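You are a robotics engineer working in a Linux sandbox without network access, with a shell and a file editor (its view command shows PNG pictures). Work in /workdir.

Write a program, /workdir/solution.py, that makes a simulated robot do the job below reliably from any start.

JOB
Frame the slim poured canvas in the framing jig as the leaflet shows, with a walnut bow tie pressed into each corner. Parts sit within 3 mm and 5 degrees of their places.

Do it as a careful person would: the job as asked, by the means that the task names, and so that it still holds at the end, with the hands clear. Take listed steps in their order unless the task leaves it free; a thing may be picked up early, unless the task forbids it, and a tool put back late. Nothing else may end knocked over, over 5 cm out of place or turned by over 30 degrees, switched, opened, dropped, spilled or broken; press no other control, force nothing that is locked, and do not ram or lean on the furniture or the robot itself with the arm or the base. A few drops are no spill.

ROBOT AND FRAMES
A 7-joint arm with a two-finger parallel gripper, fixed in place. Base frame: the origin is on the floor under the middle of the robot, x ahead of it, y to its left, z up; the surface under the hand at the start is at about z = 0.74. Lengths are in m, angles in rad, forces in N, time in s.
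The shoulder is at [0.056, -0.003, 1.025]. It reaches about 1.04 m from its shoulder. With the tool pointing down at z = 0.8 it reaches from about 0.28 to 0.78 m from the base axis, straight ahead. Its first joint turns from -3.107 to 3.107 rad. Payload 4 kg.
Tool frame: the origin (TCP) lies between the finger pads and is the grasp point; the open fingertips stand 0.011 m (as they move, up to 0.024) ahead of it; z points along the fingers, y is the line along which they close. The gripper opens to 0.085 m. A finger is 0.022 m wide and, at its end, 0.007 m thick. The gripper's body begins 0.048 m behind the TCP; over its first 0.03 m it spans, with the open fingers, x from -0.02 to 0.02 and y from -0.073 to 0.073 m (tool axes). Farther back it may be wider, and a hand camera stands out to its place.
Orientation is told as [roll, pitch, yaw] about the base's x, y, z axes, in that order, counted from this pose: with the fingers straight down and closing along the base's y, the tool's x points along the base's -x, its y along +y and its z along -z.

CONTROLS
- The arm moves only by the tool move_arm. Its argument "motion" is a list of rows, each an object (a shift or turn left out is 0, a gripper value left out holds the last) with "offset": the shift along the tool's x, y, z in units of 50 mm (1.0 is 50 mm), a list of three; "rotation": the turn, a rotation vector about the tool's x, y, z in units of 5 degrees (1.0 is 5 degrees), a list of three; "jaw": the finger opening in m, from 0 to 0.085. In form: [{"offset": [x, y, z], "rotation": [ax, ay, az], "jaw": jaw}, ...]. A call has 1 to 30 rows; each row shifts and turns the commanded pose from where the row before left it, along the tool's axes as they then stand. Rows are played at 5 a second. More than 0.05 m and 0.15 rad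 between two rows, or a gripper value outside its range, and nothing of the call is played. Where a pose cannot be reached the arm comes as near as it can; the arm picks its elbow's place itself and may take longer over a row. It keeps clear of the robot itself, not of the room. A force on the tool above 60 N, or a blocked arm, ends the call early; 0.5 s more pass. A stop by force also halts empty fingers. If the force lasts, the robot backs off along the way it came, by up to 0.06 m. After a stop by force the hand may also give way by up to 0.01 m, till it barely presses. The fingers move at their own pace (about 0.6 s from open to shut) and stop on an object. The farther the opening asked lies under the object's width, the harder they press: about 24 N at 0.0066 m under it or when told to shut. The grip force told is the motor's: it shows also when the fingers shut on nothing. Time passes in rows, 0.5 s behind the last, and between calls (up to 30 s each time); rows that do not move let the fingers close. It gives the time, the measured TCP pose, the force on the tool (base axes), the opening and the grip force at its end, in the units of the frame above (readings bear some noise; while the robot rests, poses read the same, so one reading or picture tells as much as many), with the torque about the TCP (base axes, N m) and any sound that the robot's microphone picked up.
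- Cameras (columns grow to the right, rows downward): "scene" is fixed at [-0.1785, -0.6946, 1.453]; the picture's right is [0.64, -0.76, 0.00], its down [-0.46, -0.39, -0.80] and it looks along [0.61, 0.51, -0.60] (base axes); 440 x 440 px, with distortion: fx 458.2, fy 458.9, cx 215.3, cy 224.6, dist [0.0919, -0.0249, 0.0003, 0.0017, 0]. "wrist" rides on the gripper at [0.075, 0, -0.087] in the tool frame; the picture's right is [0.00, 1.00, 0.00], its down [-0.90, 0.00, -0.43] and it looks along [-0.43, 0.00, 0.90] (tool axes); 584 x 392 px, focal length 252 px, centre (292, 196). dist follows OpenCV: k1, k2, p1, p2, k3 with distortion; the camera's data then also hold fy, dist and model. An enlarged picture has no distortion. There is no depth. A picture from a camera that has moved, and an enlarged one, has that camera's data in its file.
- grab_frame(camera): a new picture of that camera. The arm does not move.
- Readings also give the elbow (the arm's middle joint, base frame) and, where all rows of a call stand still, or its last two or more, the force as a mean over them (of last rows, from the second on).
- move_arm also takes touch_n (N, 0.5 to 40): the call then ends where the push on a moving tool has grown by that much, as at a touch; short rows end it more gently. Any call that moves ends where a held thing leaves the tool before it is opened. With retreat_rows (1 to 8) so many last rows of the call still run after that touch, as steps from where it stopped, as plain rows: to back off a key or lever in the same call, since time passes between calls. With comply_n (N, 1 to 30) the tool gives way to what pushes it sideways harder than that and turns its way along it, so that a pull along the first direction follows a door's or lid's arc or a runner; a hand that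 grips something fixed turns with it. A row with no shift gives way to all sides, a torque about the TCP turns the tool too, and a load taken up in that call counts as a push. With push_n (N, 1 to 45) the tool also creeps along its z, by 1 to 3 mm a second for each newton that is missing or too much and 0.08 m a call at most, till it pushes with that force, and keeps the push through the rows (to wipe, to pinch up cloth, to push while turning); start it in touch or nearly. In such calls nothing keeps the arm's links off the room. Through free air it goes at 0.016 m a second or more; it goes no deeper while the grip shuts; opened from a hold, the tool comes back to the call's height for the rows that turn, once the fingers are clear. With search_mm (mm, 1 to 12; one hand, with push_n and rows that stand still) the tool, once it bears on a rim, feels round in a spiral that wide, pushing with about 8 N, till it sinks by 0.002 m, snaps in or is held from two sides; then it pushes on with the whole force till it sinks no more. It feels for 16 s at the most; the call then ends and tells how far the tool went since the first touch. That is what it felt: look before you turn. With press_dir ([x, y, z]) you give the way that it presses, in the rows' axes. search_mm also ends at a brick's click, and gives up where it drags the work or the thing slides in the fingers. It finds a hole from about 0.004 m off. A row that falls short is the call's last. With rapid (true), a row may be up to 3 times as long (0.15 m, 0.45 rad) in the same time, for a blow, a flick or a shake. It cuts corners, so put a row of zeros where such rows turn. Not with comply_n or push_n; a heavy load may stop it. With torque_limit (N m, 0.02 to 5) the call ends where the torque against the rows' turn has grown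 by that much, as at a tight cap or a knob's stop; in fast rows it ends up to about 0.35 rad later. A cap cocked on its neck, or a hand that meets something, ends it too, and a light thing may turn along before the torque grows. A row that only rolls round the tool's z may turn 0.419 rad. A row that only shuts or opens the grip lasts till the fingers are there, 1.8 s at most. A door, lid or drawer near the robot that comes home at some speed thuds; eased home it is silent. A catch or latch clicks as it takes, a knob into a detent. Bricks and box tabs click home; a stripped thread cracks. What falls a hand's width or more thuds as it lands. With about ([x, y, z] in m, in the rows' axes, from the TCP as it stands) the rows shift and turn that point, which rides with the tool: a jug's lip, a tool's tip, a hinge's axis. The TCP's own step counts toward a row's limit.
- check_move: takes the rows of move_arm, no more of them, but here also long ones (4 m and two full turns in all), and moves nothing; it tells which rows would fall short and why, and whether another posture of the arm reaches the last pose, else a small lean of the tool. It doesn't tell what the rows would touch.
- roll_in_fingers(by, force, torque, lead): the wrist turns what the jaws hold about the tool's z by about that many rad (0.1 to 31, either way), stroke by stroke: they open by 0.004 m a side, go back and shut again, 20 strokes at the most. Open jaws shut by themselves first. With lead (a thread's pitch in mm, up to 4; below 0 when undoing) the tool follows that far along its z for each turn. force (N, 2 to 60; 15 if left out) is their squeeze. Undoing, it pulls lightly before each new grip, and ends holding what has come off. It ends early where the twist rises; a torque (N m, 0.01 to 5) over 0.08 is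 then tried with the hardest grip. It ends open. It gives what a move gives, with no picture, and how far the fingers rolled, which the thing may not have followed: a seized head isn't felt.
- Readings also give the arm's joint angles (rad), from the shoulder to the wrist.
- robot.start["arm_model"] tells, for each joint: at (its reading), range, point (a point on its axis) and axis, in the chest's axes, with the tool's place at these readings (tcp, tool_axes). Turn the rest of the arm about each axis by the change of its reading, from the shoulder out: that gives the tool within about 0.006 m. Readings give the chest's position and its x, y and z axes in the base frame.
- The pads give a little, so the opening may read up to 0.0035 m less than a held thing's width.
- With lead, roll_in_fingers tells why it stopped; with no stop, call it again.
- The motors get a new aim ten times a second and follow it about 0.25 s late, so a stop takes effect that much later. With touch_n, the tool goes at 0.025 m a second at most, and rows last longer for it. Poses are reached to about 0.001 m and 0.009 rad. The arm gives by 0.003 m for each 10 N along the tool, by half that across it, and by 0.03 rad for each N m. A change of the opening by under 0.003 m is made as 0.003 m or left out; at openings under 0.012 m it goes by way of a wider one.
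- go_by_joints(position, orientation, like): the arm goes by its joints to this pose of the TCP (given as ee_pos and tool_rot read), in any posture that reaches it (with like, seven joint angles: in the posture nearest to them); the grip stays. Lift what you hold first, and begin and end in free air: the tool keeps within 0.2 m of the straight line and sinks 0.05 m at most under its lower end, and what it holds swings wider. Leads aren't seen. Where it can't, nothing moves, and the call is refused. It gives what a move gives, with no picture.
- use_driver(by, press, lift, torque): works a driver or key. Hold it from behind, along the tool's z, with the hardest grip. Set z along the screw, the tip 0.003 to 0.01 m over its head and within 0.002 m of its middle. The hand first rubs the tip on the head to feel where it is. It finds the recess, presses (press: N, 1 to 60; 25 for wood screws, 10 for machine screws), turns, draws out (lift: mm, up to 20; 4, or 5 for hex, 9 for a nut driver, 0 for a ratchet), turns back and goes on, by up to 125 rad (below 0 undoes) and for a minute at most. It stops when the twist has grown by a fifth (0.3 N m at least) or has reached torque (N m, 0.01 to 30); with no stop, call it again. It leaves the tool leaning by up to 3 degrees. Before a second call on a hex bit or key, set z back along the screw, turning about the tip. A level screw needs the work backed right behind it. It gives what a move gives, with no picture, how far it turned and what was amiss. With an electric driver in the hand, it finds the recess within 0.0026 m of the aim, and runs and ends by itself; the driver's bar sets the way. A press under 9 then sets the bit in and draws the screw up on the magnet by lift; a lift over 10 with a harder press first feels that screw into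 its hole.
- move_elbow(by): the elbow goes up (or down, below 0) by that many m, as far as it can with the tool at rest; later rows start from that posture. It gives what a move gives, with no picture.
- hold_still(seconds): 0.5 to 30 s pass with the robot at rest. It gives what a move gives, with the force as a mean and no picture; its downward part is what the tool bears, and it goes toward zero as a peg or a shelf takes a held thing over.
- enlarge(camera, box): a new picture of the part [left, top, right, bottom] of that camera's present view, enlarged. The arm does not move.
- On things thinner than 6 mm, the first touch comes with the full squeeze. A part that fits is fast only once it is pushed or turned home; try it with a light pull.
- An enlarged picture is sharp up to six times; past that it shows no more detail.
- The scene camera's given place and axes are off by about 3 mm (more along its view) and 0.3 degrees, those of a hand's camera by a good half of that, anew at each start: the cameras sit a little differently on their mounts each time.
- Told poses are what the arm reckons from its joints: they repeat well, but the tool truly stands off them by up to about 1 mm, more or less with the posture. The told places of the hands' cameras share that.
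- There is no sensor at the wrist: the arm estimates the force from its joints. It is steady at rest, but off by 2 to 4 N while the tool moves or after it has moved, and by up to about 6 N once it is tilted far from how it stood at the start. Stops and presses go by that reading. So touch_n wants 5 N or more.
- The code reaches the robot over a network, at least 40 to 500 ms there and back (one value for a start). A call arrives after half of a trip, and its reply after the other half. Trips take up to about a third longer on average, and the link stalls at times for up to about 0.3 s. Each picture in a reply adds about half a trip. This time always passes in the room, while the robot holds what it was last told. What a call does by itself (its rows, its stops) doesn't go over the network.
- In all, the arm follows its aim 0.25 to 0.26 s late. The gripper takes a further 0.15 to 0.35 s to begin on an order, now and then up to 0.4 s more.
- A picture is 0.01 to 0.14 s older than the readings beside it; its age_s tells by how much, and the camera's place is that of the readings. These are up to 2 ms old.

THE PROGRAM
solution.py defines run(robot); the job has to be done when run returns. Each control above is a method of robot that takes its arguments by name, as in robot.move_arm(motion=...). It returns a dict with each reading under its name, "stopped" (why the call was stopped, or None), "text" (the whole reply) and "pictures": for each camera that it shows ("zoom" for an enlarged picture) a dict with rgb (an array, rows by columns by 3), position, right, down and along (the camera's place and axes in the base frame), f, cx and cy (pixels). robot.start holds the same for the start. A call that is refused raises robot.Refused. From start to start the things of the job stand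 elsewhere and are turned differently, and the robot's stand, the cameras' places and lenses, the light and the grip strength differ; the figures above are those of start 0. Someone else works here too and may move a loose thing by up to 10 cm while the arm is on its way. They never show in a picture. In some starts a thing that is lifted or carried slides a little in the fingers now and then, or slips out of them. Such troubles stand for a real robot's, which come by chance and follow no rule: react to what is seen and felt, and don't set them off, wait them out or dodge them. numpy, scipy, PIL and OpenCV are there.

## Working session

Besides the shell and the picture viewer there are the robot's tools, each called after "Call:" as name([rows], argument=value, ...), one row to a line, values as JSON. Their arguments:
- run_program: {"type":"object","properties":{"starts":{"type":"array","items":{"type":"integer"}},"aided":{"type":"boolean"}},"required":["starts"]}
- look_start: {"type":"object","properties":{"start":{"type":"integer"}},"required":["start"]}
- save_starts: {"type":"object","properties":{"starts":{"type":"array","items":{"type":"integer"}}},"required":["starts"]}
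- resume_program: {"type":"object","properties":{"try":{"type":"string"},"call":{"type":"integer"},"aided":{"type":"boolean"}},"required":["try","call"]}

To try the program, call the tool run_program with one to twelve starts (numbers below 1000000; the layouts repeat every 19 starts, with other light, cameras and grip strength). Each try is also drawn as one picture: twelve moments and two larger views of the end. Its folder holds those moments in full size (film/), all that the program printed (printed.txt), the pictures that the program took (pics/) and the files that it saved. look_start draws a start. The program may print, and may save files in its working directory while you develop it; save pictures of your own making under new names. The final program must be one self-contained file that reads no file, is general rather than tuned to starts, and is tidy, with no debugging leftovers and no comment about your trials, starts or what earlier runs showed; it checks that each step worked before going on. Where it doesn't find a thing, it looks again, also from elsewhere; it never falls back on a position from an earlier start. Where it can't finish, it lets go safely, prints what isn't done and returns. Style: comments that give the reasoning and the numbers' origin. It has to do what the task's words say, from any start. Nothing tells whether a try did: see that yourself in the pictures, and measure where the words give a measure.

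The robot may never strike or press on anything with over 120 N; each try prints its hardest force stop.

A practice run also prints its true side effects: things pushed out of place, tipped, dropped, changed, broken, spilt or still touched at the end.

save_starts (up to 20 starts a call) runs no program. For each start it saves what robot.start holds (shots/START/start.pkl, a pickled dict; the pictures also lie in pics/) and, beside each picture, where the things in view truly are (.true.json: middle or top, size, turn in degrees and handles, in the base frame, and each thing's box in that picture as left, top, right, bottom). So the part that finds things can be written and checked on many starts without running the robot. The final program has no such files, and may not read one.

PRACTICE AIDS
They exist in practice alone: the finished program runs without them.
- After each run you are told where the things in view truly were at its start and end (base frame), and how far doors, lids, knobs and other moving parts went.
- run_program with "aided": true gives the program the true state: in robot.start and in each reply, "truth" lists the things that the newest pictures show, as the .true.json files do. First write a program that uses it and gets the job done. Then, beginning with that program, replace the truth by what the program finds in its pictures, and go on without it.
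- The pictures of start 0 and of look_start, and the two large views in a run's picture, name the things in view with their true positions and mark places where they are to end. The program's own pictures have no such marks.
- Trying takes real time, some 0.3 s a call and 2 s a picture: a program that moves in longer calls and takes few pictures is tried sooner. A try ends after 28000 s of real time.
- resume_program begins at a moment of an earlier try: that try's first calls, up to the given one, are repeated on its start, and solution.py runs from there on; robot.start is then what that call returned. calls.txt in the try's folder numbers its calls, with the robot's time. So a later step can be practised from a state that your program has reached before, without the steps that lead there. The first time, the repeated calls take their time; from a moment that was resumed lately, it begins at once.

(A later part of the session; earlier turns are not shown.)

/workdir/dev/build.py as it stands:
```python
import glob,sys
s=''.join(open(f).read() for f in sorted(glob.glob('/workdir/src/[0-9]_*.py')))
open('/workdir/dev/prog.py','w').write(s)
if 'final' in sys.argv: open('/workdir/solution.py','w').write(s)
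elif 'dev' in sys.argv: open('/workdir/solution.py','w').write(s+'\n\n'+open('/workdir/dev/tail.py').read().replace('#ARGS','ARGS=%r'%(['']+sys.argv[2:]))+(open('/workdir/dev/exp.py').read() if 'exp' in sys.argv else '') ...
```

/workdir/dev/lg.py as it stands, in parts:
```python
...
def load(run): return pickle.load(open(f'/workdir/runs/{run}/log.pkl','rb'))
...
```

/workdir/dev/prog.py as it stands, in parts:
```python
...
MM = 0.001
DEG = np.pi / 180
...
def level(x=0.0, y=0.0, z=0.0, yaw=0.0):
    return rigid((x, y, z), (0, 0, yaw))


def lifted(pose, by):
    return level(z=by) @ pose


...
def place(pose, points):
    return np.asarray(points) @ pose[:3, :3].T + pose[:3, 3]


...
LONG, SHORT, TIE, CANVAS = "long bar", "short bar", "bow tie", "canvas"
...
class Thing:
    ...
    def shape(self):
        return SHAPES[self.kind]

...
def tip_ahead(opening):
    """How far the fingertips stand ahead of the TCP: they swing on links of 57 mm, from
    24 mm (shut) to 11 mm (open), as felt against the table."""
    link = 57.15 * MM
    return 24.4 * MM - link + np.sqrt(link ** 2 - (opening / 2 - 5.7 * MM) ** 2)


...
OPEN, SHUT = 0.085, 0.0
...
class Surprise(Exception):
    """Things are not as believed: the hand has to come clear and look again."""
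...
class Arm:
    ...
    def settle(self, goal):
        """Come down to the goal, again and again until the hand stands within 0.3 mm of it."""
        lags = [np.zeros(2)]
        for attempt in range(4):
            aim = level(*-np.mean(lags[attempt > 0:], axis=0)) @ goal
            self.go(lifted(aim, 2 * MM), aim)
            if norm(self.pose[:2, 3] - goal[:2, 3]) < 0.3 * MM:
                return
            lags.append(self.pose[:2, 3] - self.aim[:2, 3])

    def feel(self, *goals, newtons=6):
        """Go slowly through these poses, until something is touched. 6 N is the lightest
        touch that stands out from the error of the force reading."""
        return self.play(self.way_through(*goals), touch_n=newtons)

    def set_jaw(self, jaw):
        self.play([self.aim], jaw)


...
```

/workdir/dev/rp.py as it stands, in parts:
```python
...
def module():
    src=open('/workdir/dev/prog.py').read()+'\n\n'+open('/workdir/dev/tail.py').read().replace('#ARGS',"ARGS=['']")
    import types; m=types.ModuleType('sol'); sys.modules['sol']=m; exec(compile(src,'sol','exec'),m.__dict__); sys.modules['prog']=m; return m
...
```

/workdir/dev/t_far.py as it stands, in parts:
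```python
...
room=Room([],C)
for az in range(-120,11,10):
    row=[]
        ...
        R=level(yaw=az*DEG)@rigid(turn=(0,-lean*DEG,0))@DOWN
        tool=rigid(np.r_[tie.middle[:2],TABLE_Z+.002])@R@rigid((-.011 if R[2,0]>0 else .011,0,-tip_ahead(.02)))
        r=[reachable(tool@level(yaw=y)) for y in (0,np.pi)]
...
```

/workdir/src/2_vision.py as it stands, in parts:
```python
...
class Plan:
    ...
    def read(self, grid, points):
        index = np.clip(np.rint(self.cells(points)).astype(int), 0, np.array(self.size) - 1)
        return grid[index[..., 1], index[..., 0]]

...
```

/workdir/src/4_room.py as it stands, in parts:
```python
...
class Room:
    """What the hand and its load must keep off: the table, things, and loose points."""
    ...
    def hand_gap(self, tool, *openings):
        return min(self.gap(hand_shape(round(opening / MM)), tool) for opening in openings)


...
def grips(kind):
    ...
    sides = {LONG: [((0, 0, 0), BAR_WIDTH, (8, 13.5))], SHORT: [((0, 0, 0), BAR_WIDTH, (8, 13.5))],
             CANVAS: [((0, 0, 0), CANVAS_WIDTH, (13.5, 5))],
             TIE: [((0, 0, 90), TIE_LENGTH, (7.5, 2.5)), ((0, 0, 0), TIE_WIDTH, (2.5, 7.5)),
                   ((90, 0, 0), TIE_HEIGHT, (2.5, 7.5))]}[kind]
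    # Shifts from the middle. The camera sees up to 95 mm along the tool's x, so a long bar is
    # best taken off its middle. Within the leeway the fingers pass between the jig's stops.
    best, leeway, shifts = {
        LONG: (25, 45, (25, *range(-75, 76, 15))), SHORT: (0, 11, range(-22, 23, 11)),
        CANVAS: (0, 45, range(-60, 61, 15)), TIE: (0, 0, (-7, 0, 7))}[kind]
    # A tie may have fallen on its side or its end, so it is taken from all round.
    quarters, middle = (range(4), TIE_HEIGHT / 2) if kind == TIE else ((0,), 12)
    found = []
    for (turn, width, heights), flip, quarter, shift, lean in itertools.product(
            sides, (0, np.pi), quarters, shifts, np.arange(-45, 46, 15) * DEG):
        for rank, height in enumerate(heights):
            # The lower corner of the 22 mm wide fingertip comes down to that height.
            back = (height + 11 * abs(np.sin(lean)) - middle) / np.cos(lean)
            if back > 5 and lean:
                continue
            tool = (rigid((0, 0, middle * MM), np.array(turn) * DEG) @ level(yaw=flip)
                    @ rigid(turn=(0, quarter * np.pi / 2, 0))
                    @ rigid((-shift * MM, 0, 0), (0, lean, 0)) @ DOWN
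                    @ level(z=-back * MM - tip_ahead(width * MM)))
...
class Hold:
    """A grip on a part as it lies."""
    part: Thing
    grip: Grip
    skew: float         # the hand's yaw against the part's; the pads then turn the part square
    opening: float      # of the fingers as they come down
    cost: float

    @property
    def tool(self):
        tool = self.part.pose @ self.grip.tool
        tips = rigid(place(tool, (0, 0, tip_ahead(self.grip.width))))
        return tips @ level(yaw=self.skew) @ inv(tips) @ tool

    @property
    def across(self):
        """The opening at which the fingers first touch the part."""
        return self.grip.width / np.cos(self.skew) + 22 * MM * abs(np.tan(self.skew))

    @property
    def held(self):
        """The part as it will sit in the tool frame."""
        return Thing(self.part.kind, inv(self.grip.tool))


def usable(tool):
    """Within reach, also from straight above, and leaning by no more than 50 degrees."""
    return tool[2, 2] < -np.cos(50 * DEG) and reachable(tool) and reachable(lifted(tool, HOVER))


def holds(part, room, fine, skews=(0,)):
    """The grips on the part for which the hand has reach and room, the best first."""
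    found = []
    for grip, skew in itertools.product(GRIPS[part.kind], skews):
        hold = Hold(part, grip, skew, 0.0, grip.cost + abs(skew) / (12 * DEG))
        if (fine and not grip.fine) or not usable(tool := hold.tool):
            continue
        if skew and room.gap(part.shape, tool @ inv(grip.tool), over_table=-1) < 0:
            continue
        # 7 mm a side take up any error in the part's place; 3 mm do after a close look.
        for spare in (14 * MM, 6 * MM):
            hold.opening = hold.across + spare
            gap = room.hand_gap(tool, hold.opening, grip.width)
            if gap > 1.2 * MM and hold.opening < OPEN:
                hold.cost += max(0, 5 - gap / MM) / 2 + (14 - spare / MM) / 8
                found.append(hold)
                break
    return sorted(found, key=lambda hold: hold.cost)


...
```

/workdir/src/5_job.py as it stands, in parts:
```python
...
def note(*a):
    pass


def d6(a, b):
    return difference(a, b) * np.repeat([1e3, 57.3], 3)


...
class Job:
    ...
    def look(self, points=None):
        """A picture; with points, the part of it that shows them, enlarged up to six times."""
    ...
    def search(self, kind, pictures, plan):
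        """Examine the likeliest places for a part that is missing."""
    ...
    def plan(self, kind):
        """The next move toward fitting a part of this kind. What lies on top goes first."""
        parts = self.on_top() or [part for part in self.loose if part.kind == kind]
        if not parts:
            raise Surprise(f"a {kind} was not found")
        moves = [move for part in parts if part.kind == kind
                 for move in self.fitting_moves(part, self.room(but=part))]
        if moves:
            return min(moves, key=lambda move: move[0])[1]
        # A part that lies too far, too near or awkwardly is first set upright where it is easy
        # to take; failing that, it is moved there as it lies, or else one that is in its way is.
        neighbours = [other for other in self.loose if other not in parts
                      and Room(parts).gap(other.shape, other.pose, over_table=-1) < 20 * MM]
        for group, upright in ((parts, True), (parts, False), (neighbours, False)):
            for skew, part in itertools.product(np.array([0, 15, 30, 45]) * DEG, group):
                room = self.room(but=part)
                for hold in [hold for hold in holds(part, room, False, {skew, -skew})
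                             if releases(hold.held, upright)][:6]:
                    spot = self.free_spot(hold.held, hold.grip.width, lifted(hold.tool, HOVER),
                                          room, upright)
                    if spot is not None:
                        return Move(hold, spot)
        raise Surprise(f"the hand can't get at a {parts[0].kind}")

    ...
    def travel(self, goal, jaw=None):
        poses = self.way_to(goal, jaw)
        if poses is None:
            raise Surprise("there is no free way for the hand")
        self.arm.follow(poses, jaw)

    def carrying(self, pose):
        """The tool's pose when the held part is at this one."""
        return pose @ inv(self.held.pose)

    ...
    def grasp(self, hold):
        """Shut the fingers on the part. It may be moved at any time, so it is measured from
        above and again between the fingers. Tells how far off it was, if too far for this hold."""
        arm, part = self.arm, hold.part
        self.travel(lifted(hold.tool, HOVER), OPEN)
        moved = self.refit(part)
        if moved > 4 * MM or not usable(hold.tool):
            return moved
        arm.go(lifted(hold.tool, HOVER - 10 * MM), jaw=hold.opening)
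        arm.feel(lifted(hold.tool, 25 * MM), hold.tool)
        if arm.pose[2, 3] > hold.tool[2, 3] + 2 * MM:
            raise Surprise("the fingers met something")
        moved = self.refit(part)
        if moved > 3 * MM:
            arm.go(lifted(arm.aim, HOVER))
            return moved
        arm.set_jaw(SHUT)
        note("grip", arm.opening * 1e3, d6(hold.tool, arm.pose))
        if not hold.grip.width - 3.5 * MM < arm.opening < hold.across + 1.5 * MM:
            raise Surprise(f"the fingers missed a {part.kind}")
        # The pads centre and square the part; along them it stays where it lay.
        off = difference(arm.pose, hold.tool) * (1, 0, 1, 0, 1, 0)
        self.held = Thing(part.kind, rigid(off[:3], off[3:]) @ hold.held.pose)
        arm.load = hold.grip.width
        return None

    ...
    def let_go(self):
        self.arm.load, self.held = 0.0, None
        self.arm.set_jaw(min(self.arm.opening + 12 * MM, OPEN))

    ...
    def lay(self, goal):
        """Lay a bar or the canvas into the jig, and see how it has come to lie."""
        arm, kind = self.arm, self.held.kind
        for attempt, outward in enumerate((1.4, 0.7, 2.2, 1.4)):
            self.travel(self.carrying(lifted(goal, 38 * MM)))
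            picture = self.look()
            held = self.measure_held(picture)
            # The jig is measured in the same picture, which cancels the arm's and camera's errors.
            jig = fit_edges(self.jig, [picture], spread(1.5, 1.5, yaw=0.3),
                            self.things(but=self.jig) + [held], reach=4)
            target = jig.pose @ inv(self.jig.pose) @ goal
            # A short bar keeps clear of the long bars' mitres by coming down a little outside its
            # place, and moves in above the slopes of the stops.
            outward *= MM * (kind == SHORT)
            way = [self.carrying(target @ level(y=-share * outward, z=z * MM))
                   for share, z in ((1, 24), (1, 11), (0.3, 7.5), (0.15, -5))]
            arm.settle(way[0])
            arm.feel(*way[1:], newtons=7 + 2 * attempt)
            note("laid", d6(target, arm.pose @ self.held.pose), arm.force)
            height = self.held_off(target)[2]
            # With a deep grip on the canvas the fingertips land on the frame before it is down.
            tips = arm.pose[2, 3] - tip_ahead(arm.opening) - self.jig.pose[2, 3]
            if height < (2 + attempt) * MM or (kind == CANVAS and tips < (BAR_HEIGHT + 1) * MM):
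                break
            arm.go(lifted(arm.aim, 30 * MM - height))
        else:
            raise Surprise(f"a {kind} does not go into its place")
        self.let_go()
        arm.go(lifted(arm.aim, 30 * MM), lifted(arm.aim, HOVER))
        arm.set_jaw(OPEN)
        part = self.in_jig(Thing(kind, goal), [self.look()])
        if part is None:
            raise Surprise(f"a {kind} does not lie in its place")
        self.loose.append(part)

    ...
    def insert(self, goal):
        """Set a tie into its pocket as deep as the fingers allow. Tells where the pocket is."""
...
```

View /workdir/m1.png

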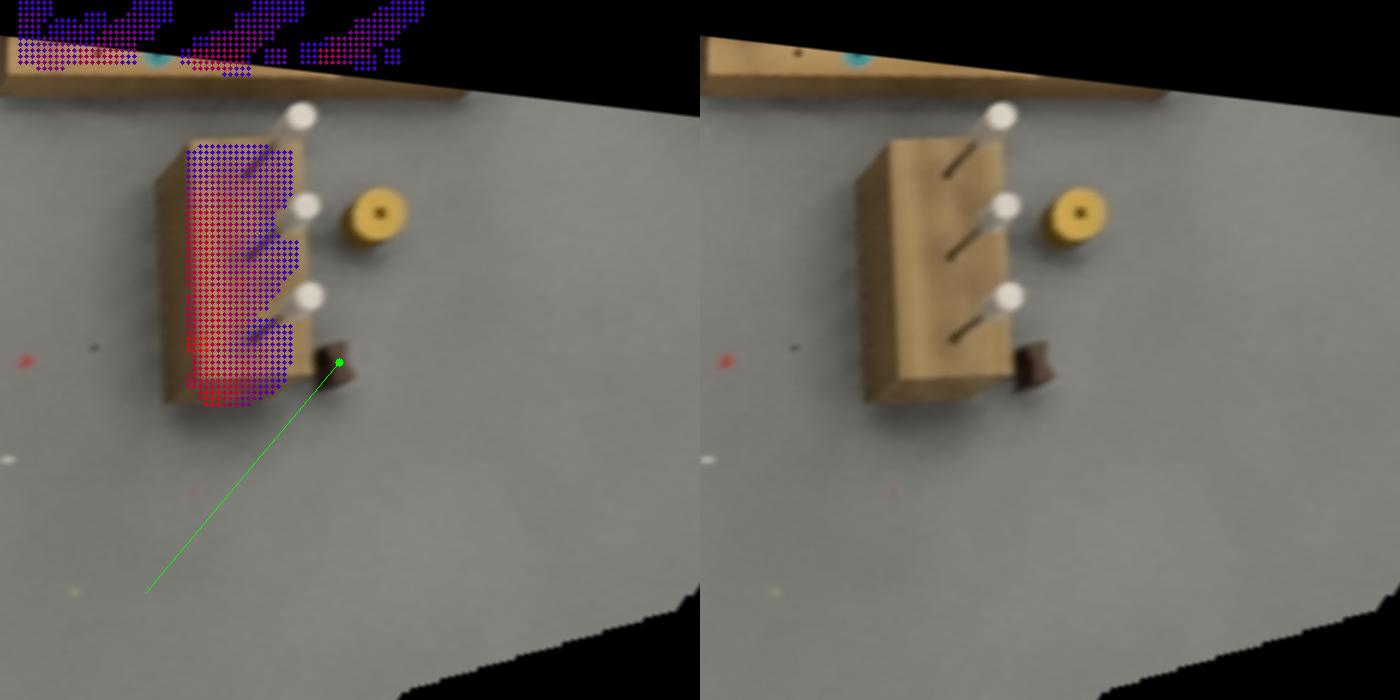

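```bash
cd /workdir && python - <<'EOF'
s=open('dev/t_far.py').read()
s=s.replace("(-.011 if R[2,0]>0 else .011","(.011 if R[2,0]>0 else -.011").replace("TABLE_Z+.002]","TABLE_Z+.0025]").replace("range(-120,11,10)","range(-100,-9,5)")
open('dev/t_far.py','w').write(s)
EOF
python dev/t_far.py
```

```text
[ 0.61956687 -0.66882961  0.747     ] 78.83447622821271 -50.082937172016116
-100 --  -4  -4 | --  -3  -3 | --  -3  -3 | --  -3  -3 | --  -2  -2 | --  -2  -2 | -- -25  -2
-95 --  -3  -3 | --  -3  -3 | --  -3  -3 | --  -3  -3 | --  -3  -3 | --  -3  -3 | RR -25  -3
-90 --  -3  -3 | --  -3  -3 | --  -3  -3 | --  -3  -3 | RR  -3  -3 | RR  -4  -4 | RR -25  -4
-85 --  -5  -5 | --  -5  -5 | --  -4  -4 | --  -4  -4 | RR  -4  -4 | RR  -4  -4 | RR -25  -4
-80 --  -7  -7 | --  -7  -7 | --  -7  -7 | RR  -6  -6 | RR  -6  -6 | RR  -6  -6 | RR -25  -6
-75 --  -7  -7 | --  -9  -9 | -- -10 -10 | RR  -9  -9 | RR  -9  -9 | RR  -9  -9 | RR -25  -8
-70 --  -8  -8 | -- -10 -10 | RR -11 -11 | RR -13 -13 | RR -13 -13 | RR -12 -12 | RR -25 -12
-65 --  -7  -7 | --  -9  -9 | RR -12 -12 | RR -14 -14 | RR -17 -17 | RR -15 -15 | RR -25 -16
-60 --  -4  -4 | --  -9  -9 | -R -11 -11 | RR -15 -15 | RR -18 -18 | -- -19 -19 | -- -25 -18
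-55 --  -2  -2 | --  -6  -6 | -R -10 -10 | -R -13 -13 | -R -18 -18 | -- -20 -20 | -- -25 -20
-50 --  -2  -2 | --  -5  -5 | -R  -8  -8 | -R -12 -12 | -R -15 -15 | -- -20 -20 | -- -25 -20
-45 --  -3  -3 | --  -4  -4 | -R  -8  -8 | -R -12 -12 | RR -15 -15 | -- -19 -19 | -- -25 -20
-40 --  -3  -3 | --  -6  -6 | -R  -6  -6 | RR -11 -11 | RR -16 -16 | -- -18 -18 | -- -25 -20
-35 --  -2  -2 | --  -4  -4 | RR  -7  -7 | RR  -9  -9 | RR -15 -15 | RR -19 -19 | RR -25 -20
-30 --  -2  -2 | --  -3  -3 | RR  -7  -7 | RR -10 -10 | RR -13 -13 | RR -20 -20 | RR -25 -20
-25 --  -0  -0 | --  -3  -3 | --  -5  -5 | RR  -9  -9 | RR -13 -13 | RR -18 -18 | RR -25 -20
-20 --   1   1 | --  -1  -1 | --  -4  -4 | RR  -7  -7 | RR -11 -11 | RR -15 -15 | RR -25 -20
-15 --   4   4 | --   1   1 | --  -3  -3 | --  -6  -6 | RR -10 -10 | RR -14 -14 | RR -25 -20
-10 --   6   6 | --   3   3 | --  -0  -0 | --  -4  -4 | RR  -8  -8 | RR -13 -13 | RR -25 -20
```

```bash
cd /workdir && python - <<'EOF'
p='src/4_room.py'; s=open(p).read()
s=s.replace('''TIE: (0, 0, (-7, 0, 7))}[kind]''','''TIE: (0, 0, (-8, -4, 0, 4, 8))}[kind]''')
s=s.replace('''    found = []
    for (turn, width, heights), flip, quarter, shift, lean in itertools.product(
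            sides, (0, np.pi), quarters, shifts, np.arange(-45, 46, 15) * DEG):
''','''    leans = np.array([0, 15, -15, 30, -30, 38, -38, 46, -46]) * DEG
    found = []
    for (turn, width, heights), flip, quarter, shift, lean in itertools.product(
            sides, (0, np.pi), quarters, shifts, leans):
''')
a=s.index('''    @property
    def across'''); b=s.index('''    @property
    def held''')
s=s[:a]+'''    def across(self, margin=2 * MM):
        """The opening at which pads that are larger all round by the margin touch the part."""
        if self.part.kind != TIE:
            return self.grip.width / np.cos(self.skew) + 22 * MM * abs(np.tan(self.skew))
        points = np.linspace(*self.part.shape.edges.transpose(1, 0, 2), 13).reshape(-1, 3)
        x, y, z = place(inv(self.tool) @ self.part.pose, points).T
        between = (abs(x) < 11 * MM + margin) & (z < tip_ahead(self.grip.width) + margin)
        return 2 * abs(y[between]).max(initial=0)

    @property
    def sound(self):
        """Whether the pads bear on the part well inside their rims, and not on a mere corner."""
        inner = self.across(-2.5 * MM)
        return inner > max(self.across(0) - 1.5 * MM, self.grip.width - 1.5 * MM)

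'''+s[b:]
s=s.replace('''        if (fine and not grip.fine) or not usable(tool := hold.tool):
            continue
''','''        if (fine and not grip.fine) or not usable(tool := hold.tool) or not hold.sound:
            continue
''')
s=s.replace('''        # 7 mm a side take up any error in the part's place; 3 mm do after a close look.
        for spare in (14 * MM, 6 * MM):
            hold.opening = hold.across + spare
''','''        # 7 mm a side take up any error in the part's place; 2 mm do after a close look.
        for spare in (14 * MM, 7 * MM, 4 * MM):
            hold.opening = hold.across() + spare
''')
open(p,'w').write(s)
p='src/5_job.py'; s=open(p).read()
s=s.replace('hold.across + 1.5','hold.across() + 1.5')
open(p,'w').write(s)
EOF
python dev/build.py; cat > dev/t_far2.py <<'EOF'
import sys,time; sys.path.insert(0,'dev')
import rp,lg,g,numpy as np,pickle,cv2
P=rp.module(); globals().update({k:v for k,v in vars(P).items() if not k.startswith('_')})
S=pickle.load(open('runs/022_start3/snaps.pkl','rb'))
tie=Thing(*S[383]['loose'][-1])
for n in (27,128,383,417,444,471):
    room=Room([],S[n]['clutter']); t0=time.time()
    for sk in (0,8,15,22,30,45):
        H=holds(tie,room,False,{sk*DEG,-sk*DEG})
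        print(n,sk,len(H),[ 'c%.1f w%.0f lean%.0f open%.1f gap%.1f inner%.1f'%(h.cost,h.grip.width*1e3,np.arccos(-h.tool[2,2])/DEG,h.opening*1e3,room.hand_gap(h.tool,h.opening)*1e3,h.across(-.004)*1e3) for h in H[:3]])
    print(time.time()-t0)
EOF
python dev/t_far2.py
```

```text
27 0 0 []
27 8 10 ['c4.6 w12 lean46 open26.6 gap2.0 inner11.2', 'c4.6 w12 lean46 open26.6 gap2.0 inner11.2', 'c4.6 w12 lean44 open20.7 gap3.7 inner10.0']
27 15 12 ['c4.8 w12 lean38 open25.7 gap2.2 inner11.5', 'c4.8 w12 lean38 open25.7 gap2.2 inner11.5', 'c5.1 w12 lean46 open19.9 gap3.8 inner10.3']
27 22 6 ['c5.2 w12 lean38 open20.4 gap4.1 inner11.0', 'c5.2 w12 lean38 open20.4 gap4.1 inner11.0', 'c6.0 w12 lean46 open27.6 gap1.6 inner0.0']
27 30 0 []
27 45 0 []
1.5789201259613037
128 0 0 []
128 8 8 ['c5.3 w12 lean46 open19.6 gap2.4 inner11.2', 'c5.3 w12 lean46 open19.6 gap2.4 inner11.2', 'c5.7 w12 lean46 open17.7 gap2.1 inner13.7']
128 15 6 ['c5.4 w12 lean38 open18.7 gap2.6 inner11.5', 'c5.4 w12 lean38 open18.7 gap2.6 inner11.5', 'c6.2 w12 lean46 open19.9 gap1.6 inner10.3']
128 22 4 ['c6.6 w12 lean38 open20.4 gap1.4 inner11.0', 'c6.6 w12 lean38 open20.4 gap1.4 inner11.0', 'c6.6 w12 lean46 open20.6 gap2.1 inner0.0']
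128 30 0 []
128 45 0 []
1.6535451412200928
383 0 0 []
383 8 10 ['c4.6 w12 lean46 open26.6 gap2.0 inner11.2', 'c4.6 w12 lean46 open26.6 gap2.0 inner11.2', 'c4.6 w12 lean44 open20.7 gap3.7 inner10.0']
383 15 12 ['c4.8 w12 lean38 open25.7 gap2.2 inner11.5', 'c4.8 w12 lean38 open25.7 gap2.2 inner11.5', 'c5.1 w12 lean46 open19.9 gap3.8 inner10.3']
383 22 6 ['c5.2 w12 lean38 open20.4 gap4.1 inner11.0', 'c5.2 w12 lean38 open20.4 gap4.1 inner11.0', 'c6.0 w12 lean46 open27.6 gap1.6 inner0.0']
383 30 0 []
383 45 0 []
1.6050715446472168
417 0 0 []
417 8 8 ['c5.3 w12 lean46 open19.6 gap2.4 inner11.2', 'c5.3 w12 lean46 open19.6 gap2.4 inner11.2', 'c5.7 w12 lean46 open17.7 gap2.1 inner13.7']
417 15 6 ['c5.4 w12 lean38 open18.7 gap2.6 inner11.5', 'c5.4 w12 lean38 open18.7 gap2.6 inner11.5', 'c6.2 w12 lean46 open19.9 gap1.6 inner10.3']
417 22 4 ['c6.6 w12 lean38 open20.4 gap1.4 inner11.0', 'c6.6 w12 lean38 open20.4 gap1.4 inner11.0', 'c6.6 w12 lean46 open20.6 gap2.1 inner0.0']
417 30 0 []
417 45 0 []
1.70888090133667
444 0 0 []
444 8 12 ['c4.4 w12 lean46 open20.7 gap4.0 inner13.7', 'c4.4 w12 lean46 open20.7 gap4.0 inner13.7', 'c4.4 w12 lean46 open26.6 gap2.4 inner11.2']
444 15 16 ['c4.4 w12 lean38 open25.7 gap2.8 inner11.5', 'c4.4 w12 lean38 open25.7 gap2.8 inner11.5', 'c4.8 w12 lean38 open20.8 gap3.6 inner13.8']
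444 22 10 ['c5.5 w12 lean46 open27.6 gap2.7 inner0.0', 'c5.5 w12 lean46 open27.6 gap2.7 inner0.0', 'c5.6 w12 lean38 open27.4 gap1.7 inner11.0']
444 30 0 []
444 45 0 []
1.5180292129516602
471 0 0 []
471 8 10 ['c4.3 w12 lean44 open20.7 gap4.2 inner10.0', 'c4.3 w12 lean44 open20.7 gap4.2 inner10.0', 'c4.5 w12 lean46 open20.7 gap3.6 inner13.7']
471 15 14 ['c4.8 w12 lean38 open25.7 gap2.2 inner11.5', 'c4.8 w12 lean38 open25.7 gap2.2 inner11.5', 'c4.8 w12 lean46 open19.9 gap4.5 inner10.3']
471 22 6 ['c5.2 w12 lean38 open20.4 gap4.1 inner11.0', 'c5.2 w12 lean38 open20.4 gap4.1 inner11.0', 'c6.0 w12 lean46 open27.6 gap1.6 inner0.0']
471 30 0 []
471 45 0 []
1.551088571548462
```

```bash
cd /workdir && python - <<'EOF'
p='src/4_room.py'; s=open(p).read()
s=s.replace('''        inner = self.across(-2.5 * MM)
        return inner > max(self.across(0) - 1.5 * MM, self.grip.width - 1.5 * MM)
''','''        return self.across(-3.5 * MM) > max(self.across(0), self.grip.width) - 1.8 * MM
''')
open(p,'w').write(s)
p='src/5_job.py'; s=open(p).read()
s=s.replace("np.array([0, 15, 30, 45]) * DEG, group","np.array([0, 8, 15, 22, 30, 45]) * DEG, group")
s=s.replace('''        arm.set_jaw(SHUT)
        note("grip"''','''        arm.set_jaw(SHUT)
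        if hold.skew and arm.opening > hold.grip.width / 2:
            # The tips swing forward as they shut, so after turning the part they sit high on it.
            arm.set_jaw(min(arm.opening + 6 * MM, hold.opening))
            arm.set_jaw(SHUT)
        note("grip"''')
a=s.index('        for attempt, outward in enumerate((1.4'); b=s.index('            self.travel(self.carrying(lifted(goal, 38')
s=s[:a]+'        for attempt in range(4):\n'+s[b:]
a=s.index("            # A short bar keeps clear of the long bars' mitres"); b=s.index('            note("laid"')
s=s[:a]+'''            way = [(0, 24), (0, 11), (0, -7)]
            if kind == SHORT:
                # It comes down outside the long bars' mitres and moves in above the stops. The
                # joints stick by 0.4 mm, so it is sent so much too far.
                way = [(-4, 24), (-4, 12.5), (0.4, 11.5), (0.2, 5), (0, -7)]
            way = [self.carrying(target @ level(y=y * MM, z=z * MM)) for y, z in way]
            arm.settle(way[0])
            # It takes about 10 N to slide the hand down the slope of a stop.
            arm.feel(*way[1:], newtons=(7 if kind == CANVAS else 12) + 2 * attempt)
'''+s[b:]
s=s.replace('''            raise Surprise(f"a {kind} does not go into its place")
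        self.let_go()
''','''            raise Surprise(f"a {kind} does not go into its place")
        if kind == CANVAS:
            # Nothing guides the canvas, and the touch may have pushed the hand aside by 2 mm.
            arm.settle(self.carrying(lifted(target, max(height, 0) + 0.3 * MM)))
            note("settled", d6(target, arm.pose @ self.held.pose), arm.force)
        self.let_go()
''')
open(p,'w').write(s)
EOF
sed -n '/def lay/,/def over_pocket/p' src/5_job.py; python dev/build.py; python dev/t_far2.py | cut -c1-200 | head -14; python dev/build.py dev
cat > dev/chk.py <<'EOF'
"""Summaries of notes: python dev/chk.py RUNPREFIX"""
import sys,glob,re
for d in sorted(glob.glob(f'/workdir/runs/{sys.argv[1]}_*'),key=lambda d:int(d.split('start')[1])):
    print('==',d.split('/')[-1])
    for l in open(d+'/notes.txt'):
        if re.search(sys.argv[2] if len(sys.argv)>2 else r'SURPR|examine|skew [1-9-]|Trace|Error',l): print(l.rstrip()[:170])
EOF
```

```text
    def lay(self, goal):
        """Lay a bar or the canvas into the jig, and see how it has come to lie."""
        arm, kind = self.arm, self.held.kind
        for attempt in range(4):
            self.travel(self.carrying(lifted(goal, 38 * MM)))
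            picture = self.look()
            held = self.measure_held(picture)
            # The jig is measured in the same picture, which cancels the arm's and camera's errors.
            jig = fit_edges(self.jig, [picture], spread(1.5, 1.5, yaw=0.3),
                            self.things(but=self.jig) + [held], reach=4)
            target = jig.pose @ inv(self.jig.pose) @ goal
            way = [(0, 24), (0, 11), (0, -7)]
            if kind == SHORT:
                # It comes down outside the long bars' mitres and moves in above the stops. The
                # joints stick by 0.4 mm, so it is sent so much too far.
                way = [(-4, 24), (-4, 12.5), (0.4, 11.5), (0.2, 5), (0, -7)]
            way = [self.carrying(target @ level(y=y * MM, z=z * MM)) for y, z in way]
            arm.settle(way[0])
            # It takes about 10 N to slide the hand down the slope of a stop.
            arm.feel(*way[1:], newtons=(7 if kind == CANVAS else 12) + 2 * attempt)
            note("laid", d6(target, arm.pose @ self.held.pose), arm.force)
            height = self.held_off(target)[2]
            # With a deep grip on the canvas the fingertips land on the frame before it is down.
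            tips = arm.pose[2, 3] - tip_ahead(arm.opening) - self.jig.pose[2, 3]
            if height < (2 + attempt) * MM or (kind == CANVAS and tips < (BAR_HEIGHT + 1) * MM):
                break
            arm.go(lifted(arm.aim, 30 * MM - height))
        else:
            raise Surprise(f"a {kind} does not go into its place")
        if kind == CANVAS:
            # Nothing guides the canvas, and the touch may have pushed the hand aside by 2 mm.
            arm.settle(self.carrying(lifted(target, max(height, 0) + 0.3 * MM)))
            note("settled", d6(target, arm.pose @ self.held.pose), arm.force)
        self.let_go()
        arm.go(lifted(arm.aim, 30 * MM), lifted(arm.aim, HOVER))
        arm.set_jaw(OPEN)
        part = self.in_jig(Thing(kind, goal), [self.look()])
        if part is None:
            raise Surprise(f"a {kind} does not lie in its place")
        self.loose.append(part)

    def over_pocket(self, goal, height):
27 0 0 []
27 8 8 ['c4.6 w12 lean46 open26.6 gap2.0 inner11.2', 'c4.6 w12 lean46 open26.6 gap2.0 inner11.2', 'c5.1 w12 lean46 open20.7 gap2.4 inner13.7']
27 15 8 ['c4.8 w12 lean38 open25.7 gap2.2 inner11.5', 'c4.8 w12 lean38 open25.7 gap2.2 inner11.5', 'c5.6 w12 lean38 open20.8 gap2.0 inner13.8']
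27 22 4 ['c5.2 w12 lean38 open20.4 gap4.1 inner11.0', 'c5.2 w12 lean38 open20.4 gap4.1 inner11.0', 'c6.8 w12 lean38 open20.5 gap1.7 inner13.0']
27 30 0 []
27 45 0 []
1.5623805522918701
128 0 0 []
128 8 6 ['c5.3 w12 lean46 open19.6 gap2.4 inner11.2', 'c5.3 w12 lean46 open19.6 gap2.4 inner11.2', 'c5.7 w12 lean46 open17.7 gap2.1 inner13.7']
128 15 4 ['c5.4 w12 lean38 open18.7 gap2.6 inner11.5', 'c5.4 w12 lean38 open18.7 gap2.6 inner11.5', 'c6.2 w12 lean38 open17.8 gap1.5 inner13.8']
128 22 2 ['c6.6 w12 lean38 open20.4 gap1.4 inner11.0', 'c6.6 w12 lean38 open20.4 gap1.4 inner11.0']
128 30 0 []
128 45 0 []
1.683516502380371
```

Call:
run_program(starts=[3,14,15,16,17,18])

```text
start 3: the program ran to its end; ended at 827 s after 534 calls; force stops 0; side effects: none; picture: runs/023_start3/film.png
truly, at the start (base frame, m): long frame bar middle [0.378, 0.082, 0.749], turned 178.0 degrees; short frame bar middle [0.412, -0.274, 0.749], turned -36.0 degrees; long frame bar middle [0.555, 0.159, 0.749], turned -91.0 degrees; short frame bar middle [0.419, -0.442, 0.749], turned -104.0 degrees; walnut bow tie middle [0.62, -0.671, 0.747], turned -102.0 degrees; walnut bow tie middle [0.565, -0.359, 0.747], turned -133.0 degrees; walnut bow tie middle [0.673, -0.162, 0.747], turned 120.0 degrees; walnut bow tie middle [0.601, -0.41, 0.747], turned 66.0 degrees; slim poured canvas middle [0.68, 0.086, 0.75], turned 89.0 degrees
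truly, at the end (base frame, m): long frame bar middle [0.585, -0.181, 0.761], turned 90.0 degrees; short frame bar middle [0.545, -0.274, 0.761], turned 0.0 degrees; long frame bar middle [0.505, -0.18, 0.761], turned -90.0 degrees; short frame bar middle [0.545, -0.087, 0.761], turned 179.0 degrees; walnut bow tie middle [0.499, -0.279, 0.765], turned -45.0 degrees; walnut bow tie middle [0.591, -0.082, 0.765], turned -45.0 degrees; walnut bow tie middle [0.591, -0.28, 0.765], turned 45.0 degrees; walnut bow tie middle [0.499, -0.081, 0.765], turned 45.0 degrees; slim poured canvas middle [0.545, -0.179, 0.768], turned -89.0 degrees; frame leaflet middle [0.845, -0.243, 0.873], turned -81.0 degrees
The canvas is framed.
On the way: a part has slipped from the fingers; the hand can't get at a bow tie; a bow tie has shifted in the fingers
calls 534 cpu 75 surprises 6

start 14: the program ran to its end; ended at 407 s after 296 calls; force stops 0; side effects: none; picture: runs/023_start14/film.png
truly, at the start (base frame, m): long frame bar middle [0.335, 0.382, 0.749], turned -105.0 degrees; short frame bar middle [0.379, 0.183, 0.749], turned -66.0 degrees; long frame bar middle [0.564, 0.402, 0.749], turned -68.0 degrees; short frame bar middle [0.459, -0.331, 0.749], turned -91.0 degrees; walnut bow tie middle [0.703, -0.274, 0.747], turned -74.0 degrees; walnut bow tie middle [0.348, -0.25, 0.747], turned -134.0 degrees; walnut bow tie middle [0.665, -0.254, 0.747], turned -175.0 degrees; walnut bow tie middle [0.405, -0.201, 0.747], turned -94.0 degrees; slim poured canvas middle [0.779, 0.394, 0.75], turned -119.0 degrees; comb tine middle [0.566, -0.426, 0.773], turned -90.0 degrees; comb tine middle [0.565, -0.466, 0.773], turned -90.0 degrees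; comb tine middle [0.563, -0.506, 0.773], turned -90.0 degrees; tine holder middle [0.565, -0.465, 0.754], turned -92.0 degrees; thumb nut middle [0.64, -0.495, 0.747], turned -90.0 degrees; comb spine middle [0.575, -0.585, 0.764], turned 1.0 degrees
truly, at the end (base frame, m): long frame bar middle [0.505, 0.069, 0.761], turned -90.0 degrees; short frame bar middle [0.545, 0.163, 0.761], turned -180.0 degrees; long frame bar middle [0.585, 0.07, 0.761], turned 90.0 degrees; short frame bar middle [0.545, -0.023, 0.761], turned 0.0 degrees; walnut bow tie middle [0.499, -0.03, 0.765], turned -45.0 degrees; walnut bow tie middle [0.591, -0.029, 0.765], turned -135.0 degrees; walnut bow tie middle [0.499, 0.168, 0.765], turned -135.0 degrees; walnut bow tie middle [0.591, 0.169, 0.765], turned 135.0 degrees; slim poured canvas middle [0.545, 0.07, 0.768], turned -89.0 degrees; frame leaflet middle [0.808, 0.065, 0.873], turned -96.0 degrees
The canvas is framed.
calls 296 cpu 25 surprises 0

start 15: the program ran to its end; ended at 514 s after 300 calls; force stops 0; side effects: none; picture: runs/023_start15/film.png
truly, at the start (base frame, m): long frame bar middle [0.584, 0.265, 0.749], turned -91.0 degrees; short frame bar middle [0.427, -0.409, 0.749], turned -86.0 degrees; long frame bar middle [0.493, 0.055, 0.749], turned -104.0 degrees; short frame bar middle [0.737, -0.412, 0.749], turned -93.0 degrees; walnut bow tie middle [0.669, -0.266, 0.747], turned -30.0 degrees; walnut bow tie middle [0.442, -0.181, 0.747], turned 6.0 degrees; walnut bow tie middle [0.649, -0.217, 0.747], turned -167.0 degrees; walnut bow tie middle [0.574, -0.252, 0.747], turned 108.0 degrees; slim poured canvas middle [0.713, 0.218, 0.75], turned 32.0 degrees
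truly, at the end (base frame, m): long frame bar middle [0.685, -0.03, 0.761], turned 90.0 degrees; short frame bar middle [0.645, 0.063, 0.761], turned 180.0 degrees; long frame bar middle [0.605, -0.03, 0.761], turned -90.0 degrees; short frame bar middle [0.645, -0.123, 0.761], turned 0.0 degrees; walnut bow tie middle [0.599, 0.069, 0.765], turned -135.0 degrees; walnut bow tie middle [0.691, -0.13, 0.765], turned 44.0 degrees; walnut bow tie middle [0.598, -0.129, 0.765], turned -45.0 degrees; walnut bow tie middle [0.691, 0.069, 0.765], turned -45.0 degrees; slim poured canvas middle [0.645, -0.031, 0.768], turned -90.0 degrees; frame leaflet middle [0.926, -0.014, 0.873], turned -86.0 degrees
The canvas is framed.
On the way: a bow tie is not where it was
calls 300 cpu 27 surprises 1

start 16: the program ran to its end; ended at 537 s after 292 calls; force stops 0; side effects: none; picture: runs/023_start16/film.png
truly, at the start (base frame, m): long frame bar middle [0.456, 0.203, 0.749], turned -111.0 degrees; short frame bar middle [0.664, -0.538, 0.749], turned -65.0 degrees; long frame bar middle [0.628, 0.149, 0.749], turned -88.0 degrees; short frame bar middle [0.336, -0.13, 0.749], turned 44.0 degrees; walnut bow tie middle [0.478, -0.486, 0.747], turned 5.0 degrees; walnut bow tie middle [0.436, -0.289, 0.747], turned -165.0 degrees; walnut bow tie middle [0.582, -0.335, 0.747], turned -70.0 degrees; walnut bow tie middle [0.4, -0.389, 0.747], turned -70.0 degrees; slim poured canvas middle [0.76, 0.236, 0.75], turned 116.0 degrees
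truly, at the end (base frame, m): long frame bar middle [0.505, -0.129, 0.761], turned -90.0 degrees; short frame bar middle [0.545, -0.223, 0.761], turned 0.0 degrees; long frame bar middle [0.585, -0.13, 0.761], turned 90.0 degrees; short frame bar middle [0.546, -0.037, 0.761], turned 180.0 degrees; walnut bow tie middle [0.499, -0.03, 0.765], turned 43.0 degrees; walnut bow tie middle [0.499, -0.229, 0.765], turned -46.0 degrees; walnut bow tie middle [0.591, -0.031, 0.765], turned 135.0 degrees; walnut bow tie middle [0.591, -0.229, 0.765], turned -135.0 degrees; slim poured canvas middle [0.546, -0.13, 0.768], turned -90.0 degrees; frame leaflet middle [0.78, -0.14, 0.873], turned -91.0 degrees
The canvas is framed.
calls 292 cpu 29 surprises 0

start 17: the program ran to its end; ended at 433 s after 305 calls; force stops 0; side effects: none; picture: runs/023_start17/film.png
truly, at the start (base frame, m): long frame bar middle [0.441, 0.44, 0.749], turned -112.0 degrees; short frame bar middle [0.458, 0.008, 0.749], turned -38.0 degrees; long frame bar middle [0.554, 0.464, 0.749], turned 87.0 degrees; short frame bar middle [0.726, -0.068, 0.749], turned -90.0 degrees; walnut bow tie middle [0.634, -0.119, 0.747], turned 0.0 degrees; walnut bow tie middle [0.694, -0.159, 0.747], turned -103.0 degrees; walnut bow tie middle [0.49, -0.075, 0.747], turned -147.0 degrees; walnut bow tie middle [0.659, -0.2, 0.747], turned -21.0 degrees; slim poured canvas middle [0.702, 0.4, 0.75], turned -46.0 degrees
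truly, at the end (base frame, m): long frame bar middle [0.555, 0.12, 0.761], turned -90.0 degrees; short frame bar middle [0.595, 0.027, 0.761], turned 0.0 degrees; long frame bar middle [0.635, 0.12, 0.761], turned 90.0 degrees; short frame bar middle [0.595, 0.213, 0.761], turned 180.0 degrees; walnut bow tie middle [0.641, 0.021, 0.765], turned 45.0 degrees; walnut bow tie middle [0.549, 0.219, 0.765], turned -135.0 degrees; walnut bow tie middle [0.549, 0.021, 0.765], turned -47.0 degrees; walnut bow tie middle [0.641, 0.219, 0.765], turned 135.0 degrees; slim poured canvas middle [0.595, 0.119, 0.768], turned -90.0 degrees; frame leaflet middle [0.894, 0.031, 0.873], turned -92.0 degrees
The canvas is framed.
calls 305 cpu 27 surprises 0

start 18: the program ran to its end; ended at 392 s after 282 calls; force stops 0; side effects: none; picture: runs/023_start18/film.png
truly, at the start (base frame, m): long frame bar middle [0.449, 0.337, 0.749], turned 8.0 degrees; short frame bar middle [0.401, -0.148, 0.749], turned -74.0 degrees; long frame bar middle [0.729, 0.366, 0.749], turned 68.0 degrees; short frame bar middle [0.613, -0.302, 0.749], turned 26.0 degrees; walnut bow tie middle [0.456, 0.049, 0.747], turned 81.0 degrees; walnut bow tie middle [0.769, -0.233, 0.747], turned 93.0 degrees; walnut bow tie middle [0.468, -0.444, 0.747], turned 130.0 degrees; walnut bow tie middle [0.709, -0.139, 0.747], turned 16.0 degrees; slim poured canvas middle [0.707, 0.137, 0.75], turned -62.0 degrees
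truly, at the end (base frame, m): long frame bar middle [0.555, -0.031, 0.761], turned -90.0 degrees; short frame bar middle [0.595, -0.124, 0.761], turned 0.0 degrees; long frame bar middle [0.635, -0.03, 0.761], turned 90.0 degrees; short frame bar middle [0.595, 0.063, 0.761], turned -180.0 degrees; walnut bow tie middle [0.641, -0.129, 0.765], turned 45.0 degrees; walnut bow tie middle [0.549, -0.13, 0.765], turned 135.0 degrees; walnut bow tie middle [0.641, 0.069, 0.765], turned -45.0 degrees; walnut bow tie middle [0.548, 0.068, 0.765], turned 45.0 degrees; slim poured canvas middle [0.596, -0.031, 0.768], turned -90.0 degrees; frame leaflet middle [0.9, -0.005, 0.873], turned -89.0 degrees
The canvas is framed.
On the way: a part has slipped from the fingers
calls 282 cpu 28 surprises 1
```

```bash
cd /workdir && ls runs/023_start3; python dev/chk.py 023 'SURPR|examine|skew [1-9-]|Trace|Error|laid|settled|shift|in jig canvas' | cut -c1-140
```

```text
calls.txt
film
film.png
log.pkl
notes.txt
pics
printed.txt
snaps.pkl
solution.py
== 023_start3
35 SURPRISE a part has slipped from the fingers
70 laid [-0.33 0.07 0.43 -0.18 0.31 0.14] [1.30 1.30 -3.10]
82 SURPRISE a part has slipped from the fingers
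116 examine long bar [585.69 -181.27 767.00] [585.21 -183.29 761.00] [0.00 -0.00 1.00] 89.69
130 laid [-0.22 -0.13 0.38 -0.36 -0.20 0.07] [0.50 0.50 -2.80]
151 laid [-0.43 -0.19 0.13 -0.18 0.24 -0.20] [1.80 -0.30 -2.10]
169 laid [1.25 0.35 0.11 0.02 -0.16 0.10] [3.40 -0.50 -1.20]
181 shift ('short bar', 0) [0.33 0.48 -0.00]
270 SURPRISE the hand can't get at a bow tie
297 MOVE bow tie None [619.47 -670.42 747.00] -> [490.19 -493.93] skew 8.00 lean 46.00 cost 3.31
307 SURPRISE a part has slipped from the fingers
376 SURPRISE a bow tie has shifted in the fingers
421 examine bow tie [417.15 -265.02 747.00] [416.81 -264.93 747.00] [0.00 -0.00 1.00] 134.62
432 SURPRISE a bow tie has shifted in the fingers
477 examine bow tie [417.84 -265.11 747.00] [417.46 -265.06 747.00] [0.00 -0.00 1.00] 134.31
521 laid [0.16 0.70 -1.21 0.09 0.15 -0.20] [1.30 0.20 -1.60]
522 settled [-0.03 -0.28 -0.22 -0.03 -0.02 -0.09] [1.10 0.50 0.00]
526 in jig canvas 0.97 0.95 150 [0.43 -0.16 -0.16 0.11 -0.34 0.44]
532 in jig canvas 0.97 0.90 398 [0.63 -0.19 -0.07 -0.40 0.00 1.03]
== 023_start14
41 laid [-1.51 -0.01 0.16 0.07 0.20 -0.14] [0.10 0.10 2.00]
57 laid [1.16 0.38 0.64 -0.14 0.25 0.01] [0.30 0.40 2.50]
74 laid [1.17 -0.06 0.14 0.05 -0.21 -0.07] [0.10 -0.10 0.80]
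90 laid [-0.10 0.62 4.85 -0.31 0.00 -0.12] [1.40 1.40 0.80]
98 laid [-0.82 0.23 1.43 -0.14 0.46 -0.13] [-1.10 0.50 0.70]
110 shift ('short bar', 1) [-0.92 -0.55 -0.00]
127 shift ('long bar', 1) [0.81 1.46 0.00]
282 laid [0.00 -1.15 -0.06 -0.18 0.21 0.39] [-0.50 -0.10 -0.30]
284 settled [-0.09 -0.35 -0.36 -0.18 0.21 0.34] [-0.70 -0.80 0.60]
288 in jig canvas 0.99 0.91 153 [-0.06 -0.31 -0.12 0.26 0.55 0.58]
294 in jig canvas 0.97 0.93 343 [-0.32 -0.15 -0.04 -0.03 0.20 0.83]
== 023_start15
39 laid [-0.72 -0.02 0.16 0.14 0.16 -0.01] [0.90 -0.10 1.80]
55 laid [1.03 0.66 -0.00 0.05 0.07 0.13] [-2.40 0.30 9.70]
73 laid [1.10 -0.31 -0.65 0.11 0.04 0.02] [-0.10 -0.20 1.70]
103 laid [0.55 0.63 2.94 -0.16 0.01 0.19] [-0.30 0.10 -0.40]
109 laid [-0.25 0.31 0.24 -0.13 0.14 0.31] [-3.10 1.40 10.00]
121 shift ('short bar', 1) [0.84 1.06 0.00]
172 examine bow tie [574.11 -252.27 747.00] nothing
172 SURPRISE a bow tie is not where it was
286 laid [-1.73 -0.47 -0.82 0.02 0.36 0.21] [0.20 0.80 1.60]
288 settled [-0.40 0.00 -0.12 0.14 0.30 0.21] [-0.30 -0.80 0.60]
292 in jig canvas 0.99 0.98 148 [-0.47 0.02 -0.11 0.12 -0.00 -0.34]
298 in jig canvas 0.99 0.93 343 [-0.40 -0.06 0.19 -0.04 0.16 -0.17]
== 023_start16
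41 laid [-0.55 -0.82 0.21 0.03 0.29 0.17] [-0.10 1.20 1.70]
60 laid [0.72 1.07 0.80 -0.41 -0.05 -0.25] [0.20 1.20 0.90]
77 laid [0.70 0.74 5.23 0.17 0.09 0.18] [-0.90 1.20 -1.00]
84 laid [0.25 0.84 0.72 -0.03 0.14 0.20] [-1.70 1.00 0.90]
113 laid [-0.12 -0.08 0.41 -0.05 -0.43 0.29] [-1.20 0.70 0.80]
245 MOVE canvas None [761.93 240.34 750.00] -> [677.08 219.63] skew 8.00 lean 30.00 cost 2.17
266 examine canvas [677.08 219.63 750.00] [677.32 220.42 751.25] [-0.00 -0.02 1.00] -63.48
278 laid [-0.16 -0.69 -0.25 -0.01 0.55 0.07] [0.70 1.70 0.20]
280 settled [-0.36 -0.12 0.05 0.10 0.55 0.07] [-0.70 2.40 -1.70]
284 in jig canvas 1.00 0.93 152 [0.04 -0.76 -0.22 -0.03 -0.27 0.21]
290 in jig canvas 0.96 0.88 416 [0.26 -1.31 0.09 -1.14 -0.15 0.24]
== 023_start17
35 examine long bar [554.20 463.40 749.00] [522.09 425.67 749.00] [0.00 0.00 1.00] 86.88
49 laid [-0.65 0.09 -0.05 0.13 0.08 0.12] [1.90 -1.60 0.60]
66 laid [0.59 -0.35 -0.07 -0.07 -0.25 0.04] [0.80 0.20 0.10]
84 laid [-0.31 0.15 0.23 -0.21 0.15 -0.01] [0.40 -0.80 1.00]
102 laid [-1.11 1.28 4.06 0.27 -0.14 -0.45] [-0.30 0.30 -0.30]
110 laid [-0.87 0.37 0.01 -0.41 0.08 -0.25] [-3.40 -1.00 9.30]
122 shift ('short bar', 1) [0.47 -0.45 -0.00]
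260 MOVE canvas None [701.39 398.52 750.00] -> [586.33 389.87] skew 8.00 lean 30.00 cost 2.17
289 laid [0.33 0.65 -0.55 0.12 -0.17 -0.11] [-0.50 -0.40 1.30]
293 settled [-0.20 -0.25 0.15 0.12 -0.29 -0.11] [0.20 -0.80 -0.10]
297 in jig canvas 0.96 0.92 151 [-0.39 -0.12 -0.15 0.18 0.11 0.15]
303 in jig canvas 0.99 0.93 418 [-0.46 -0.11 -0.02 -0.05 0.07 0.06]
== 023_start18
38 laid [0.31 0.53 0.33 0.01 0.24 -0.03] [-0.60 -0.40 2.80]
67 laid [0.38 0.32 0.20 -0.09 -0.08 0.11] [-0.80 0.00 3.20]
78 SURPRISE a part has slipped from the fingers
120 laid [0.80 0.11 0.01 -0.05 -0.09 0.33] [0.50 0.20 2.30]
136 laid [-0.75 0.09 0.37 -0.00 0.02 -0.09] [0.40 1.10 1.90]
268 laid [-0.13 0.31 -0.68 0.09 -0.05 0.10] [-1.40 1.30 5.00]
270 settled [-0.03 0.21 -0.28 0.09 -0.05 0.10] [-0.30 1.20 2.10]
274 in jig canvas 0.97 0.93 153 [0.05 -0.69 -0.25 0.06 0.10 0.11]
280 in jig canvas 0.98 0.93 341 [-0.42 -0.85 -0.10 -0.42 0.12 0.20]
```

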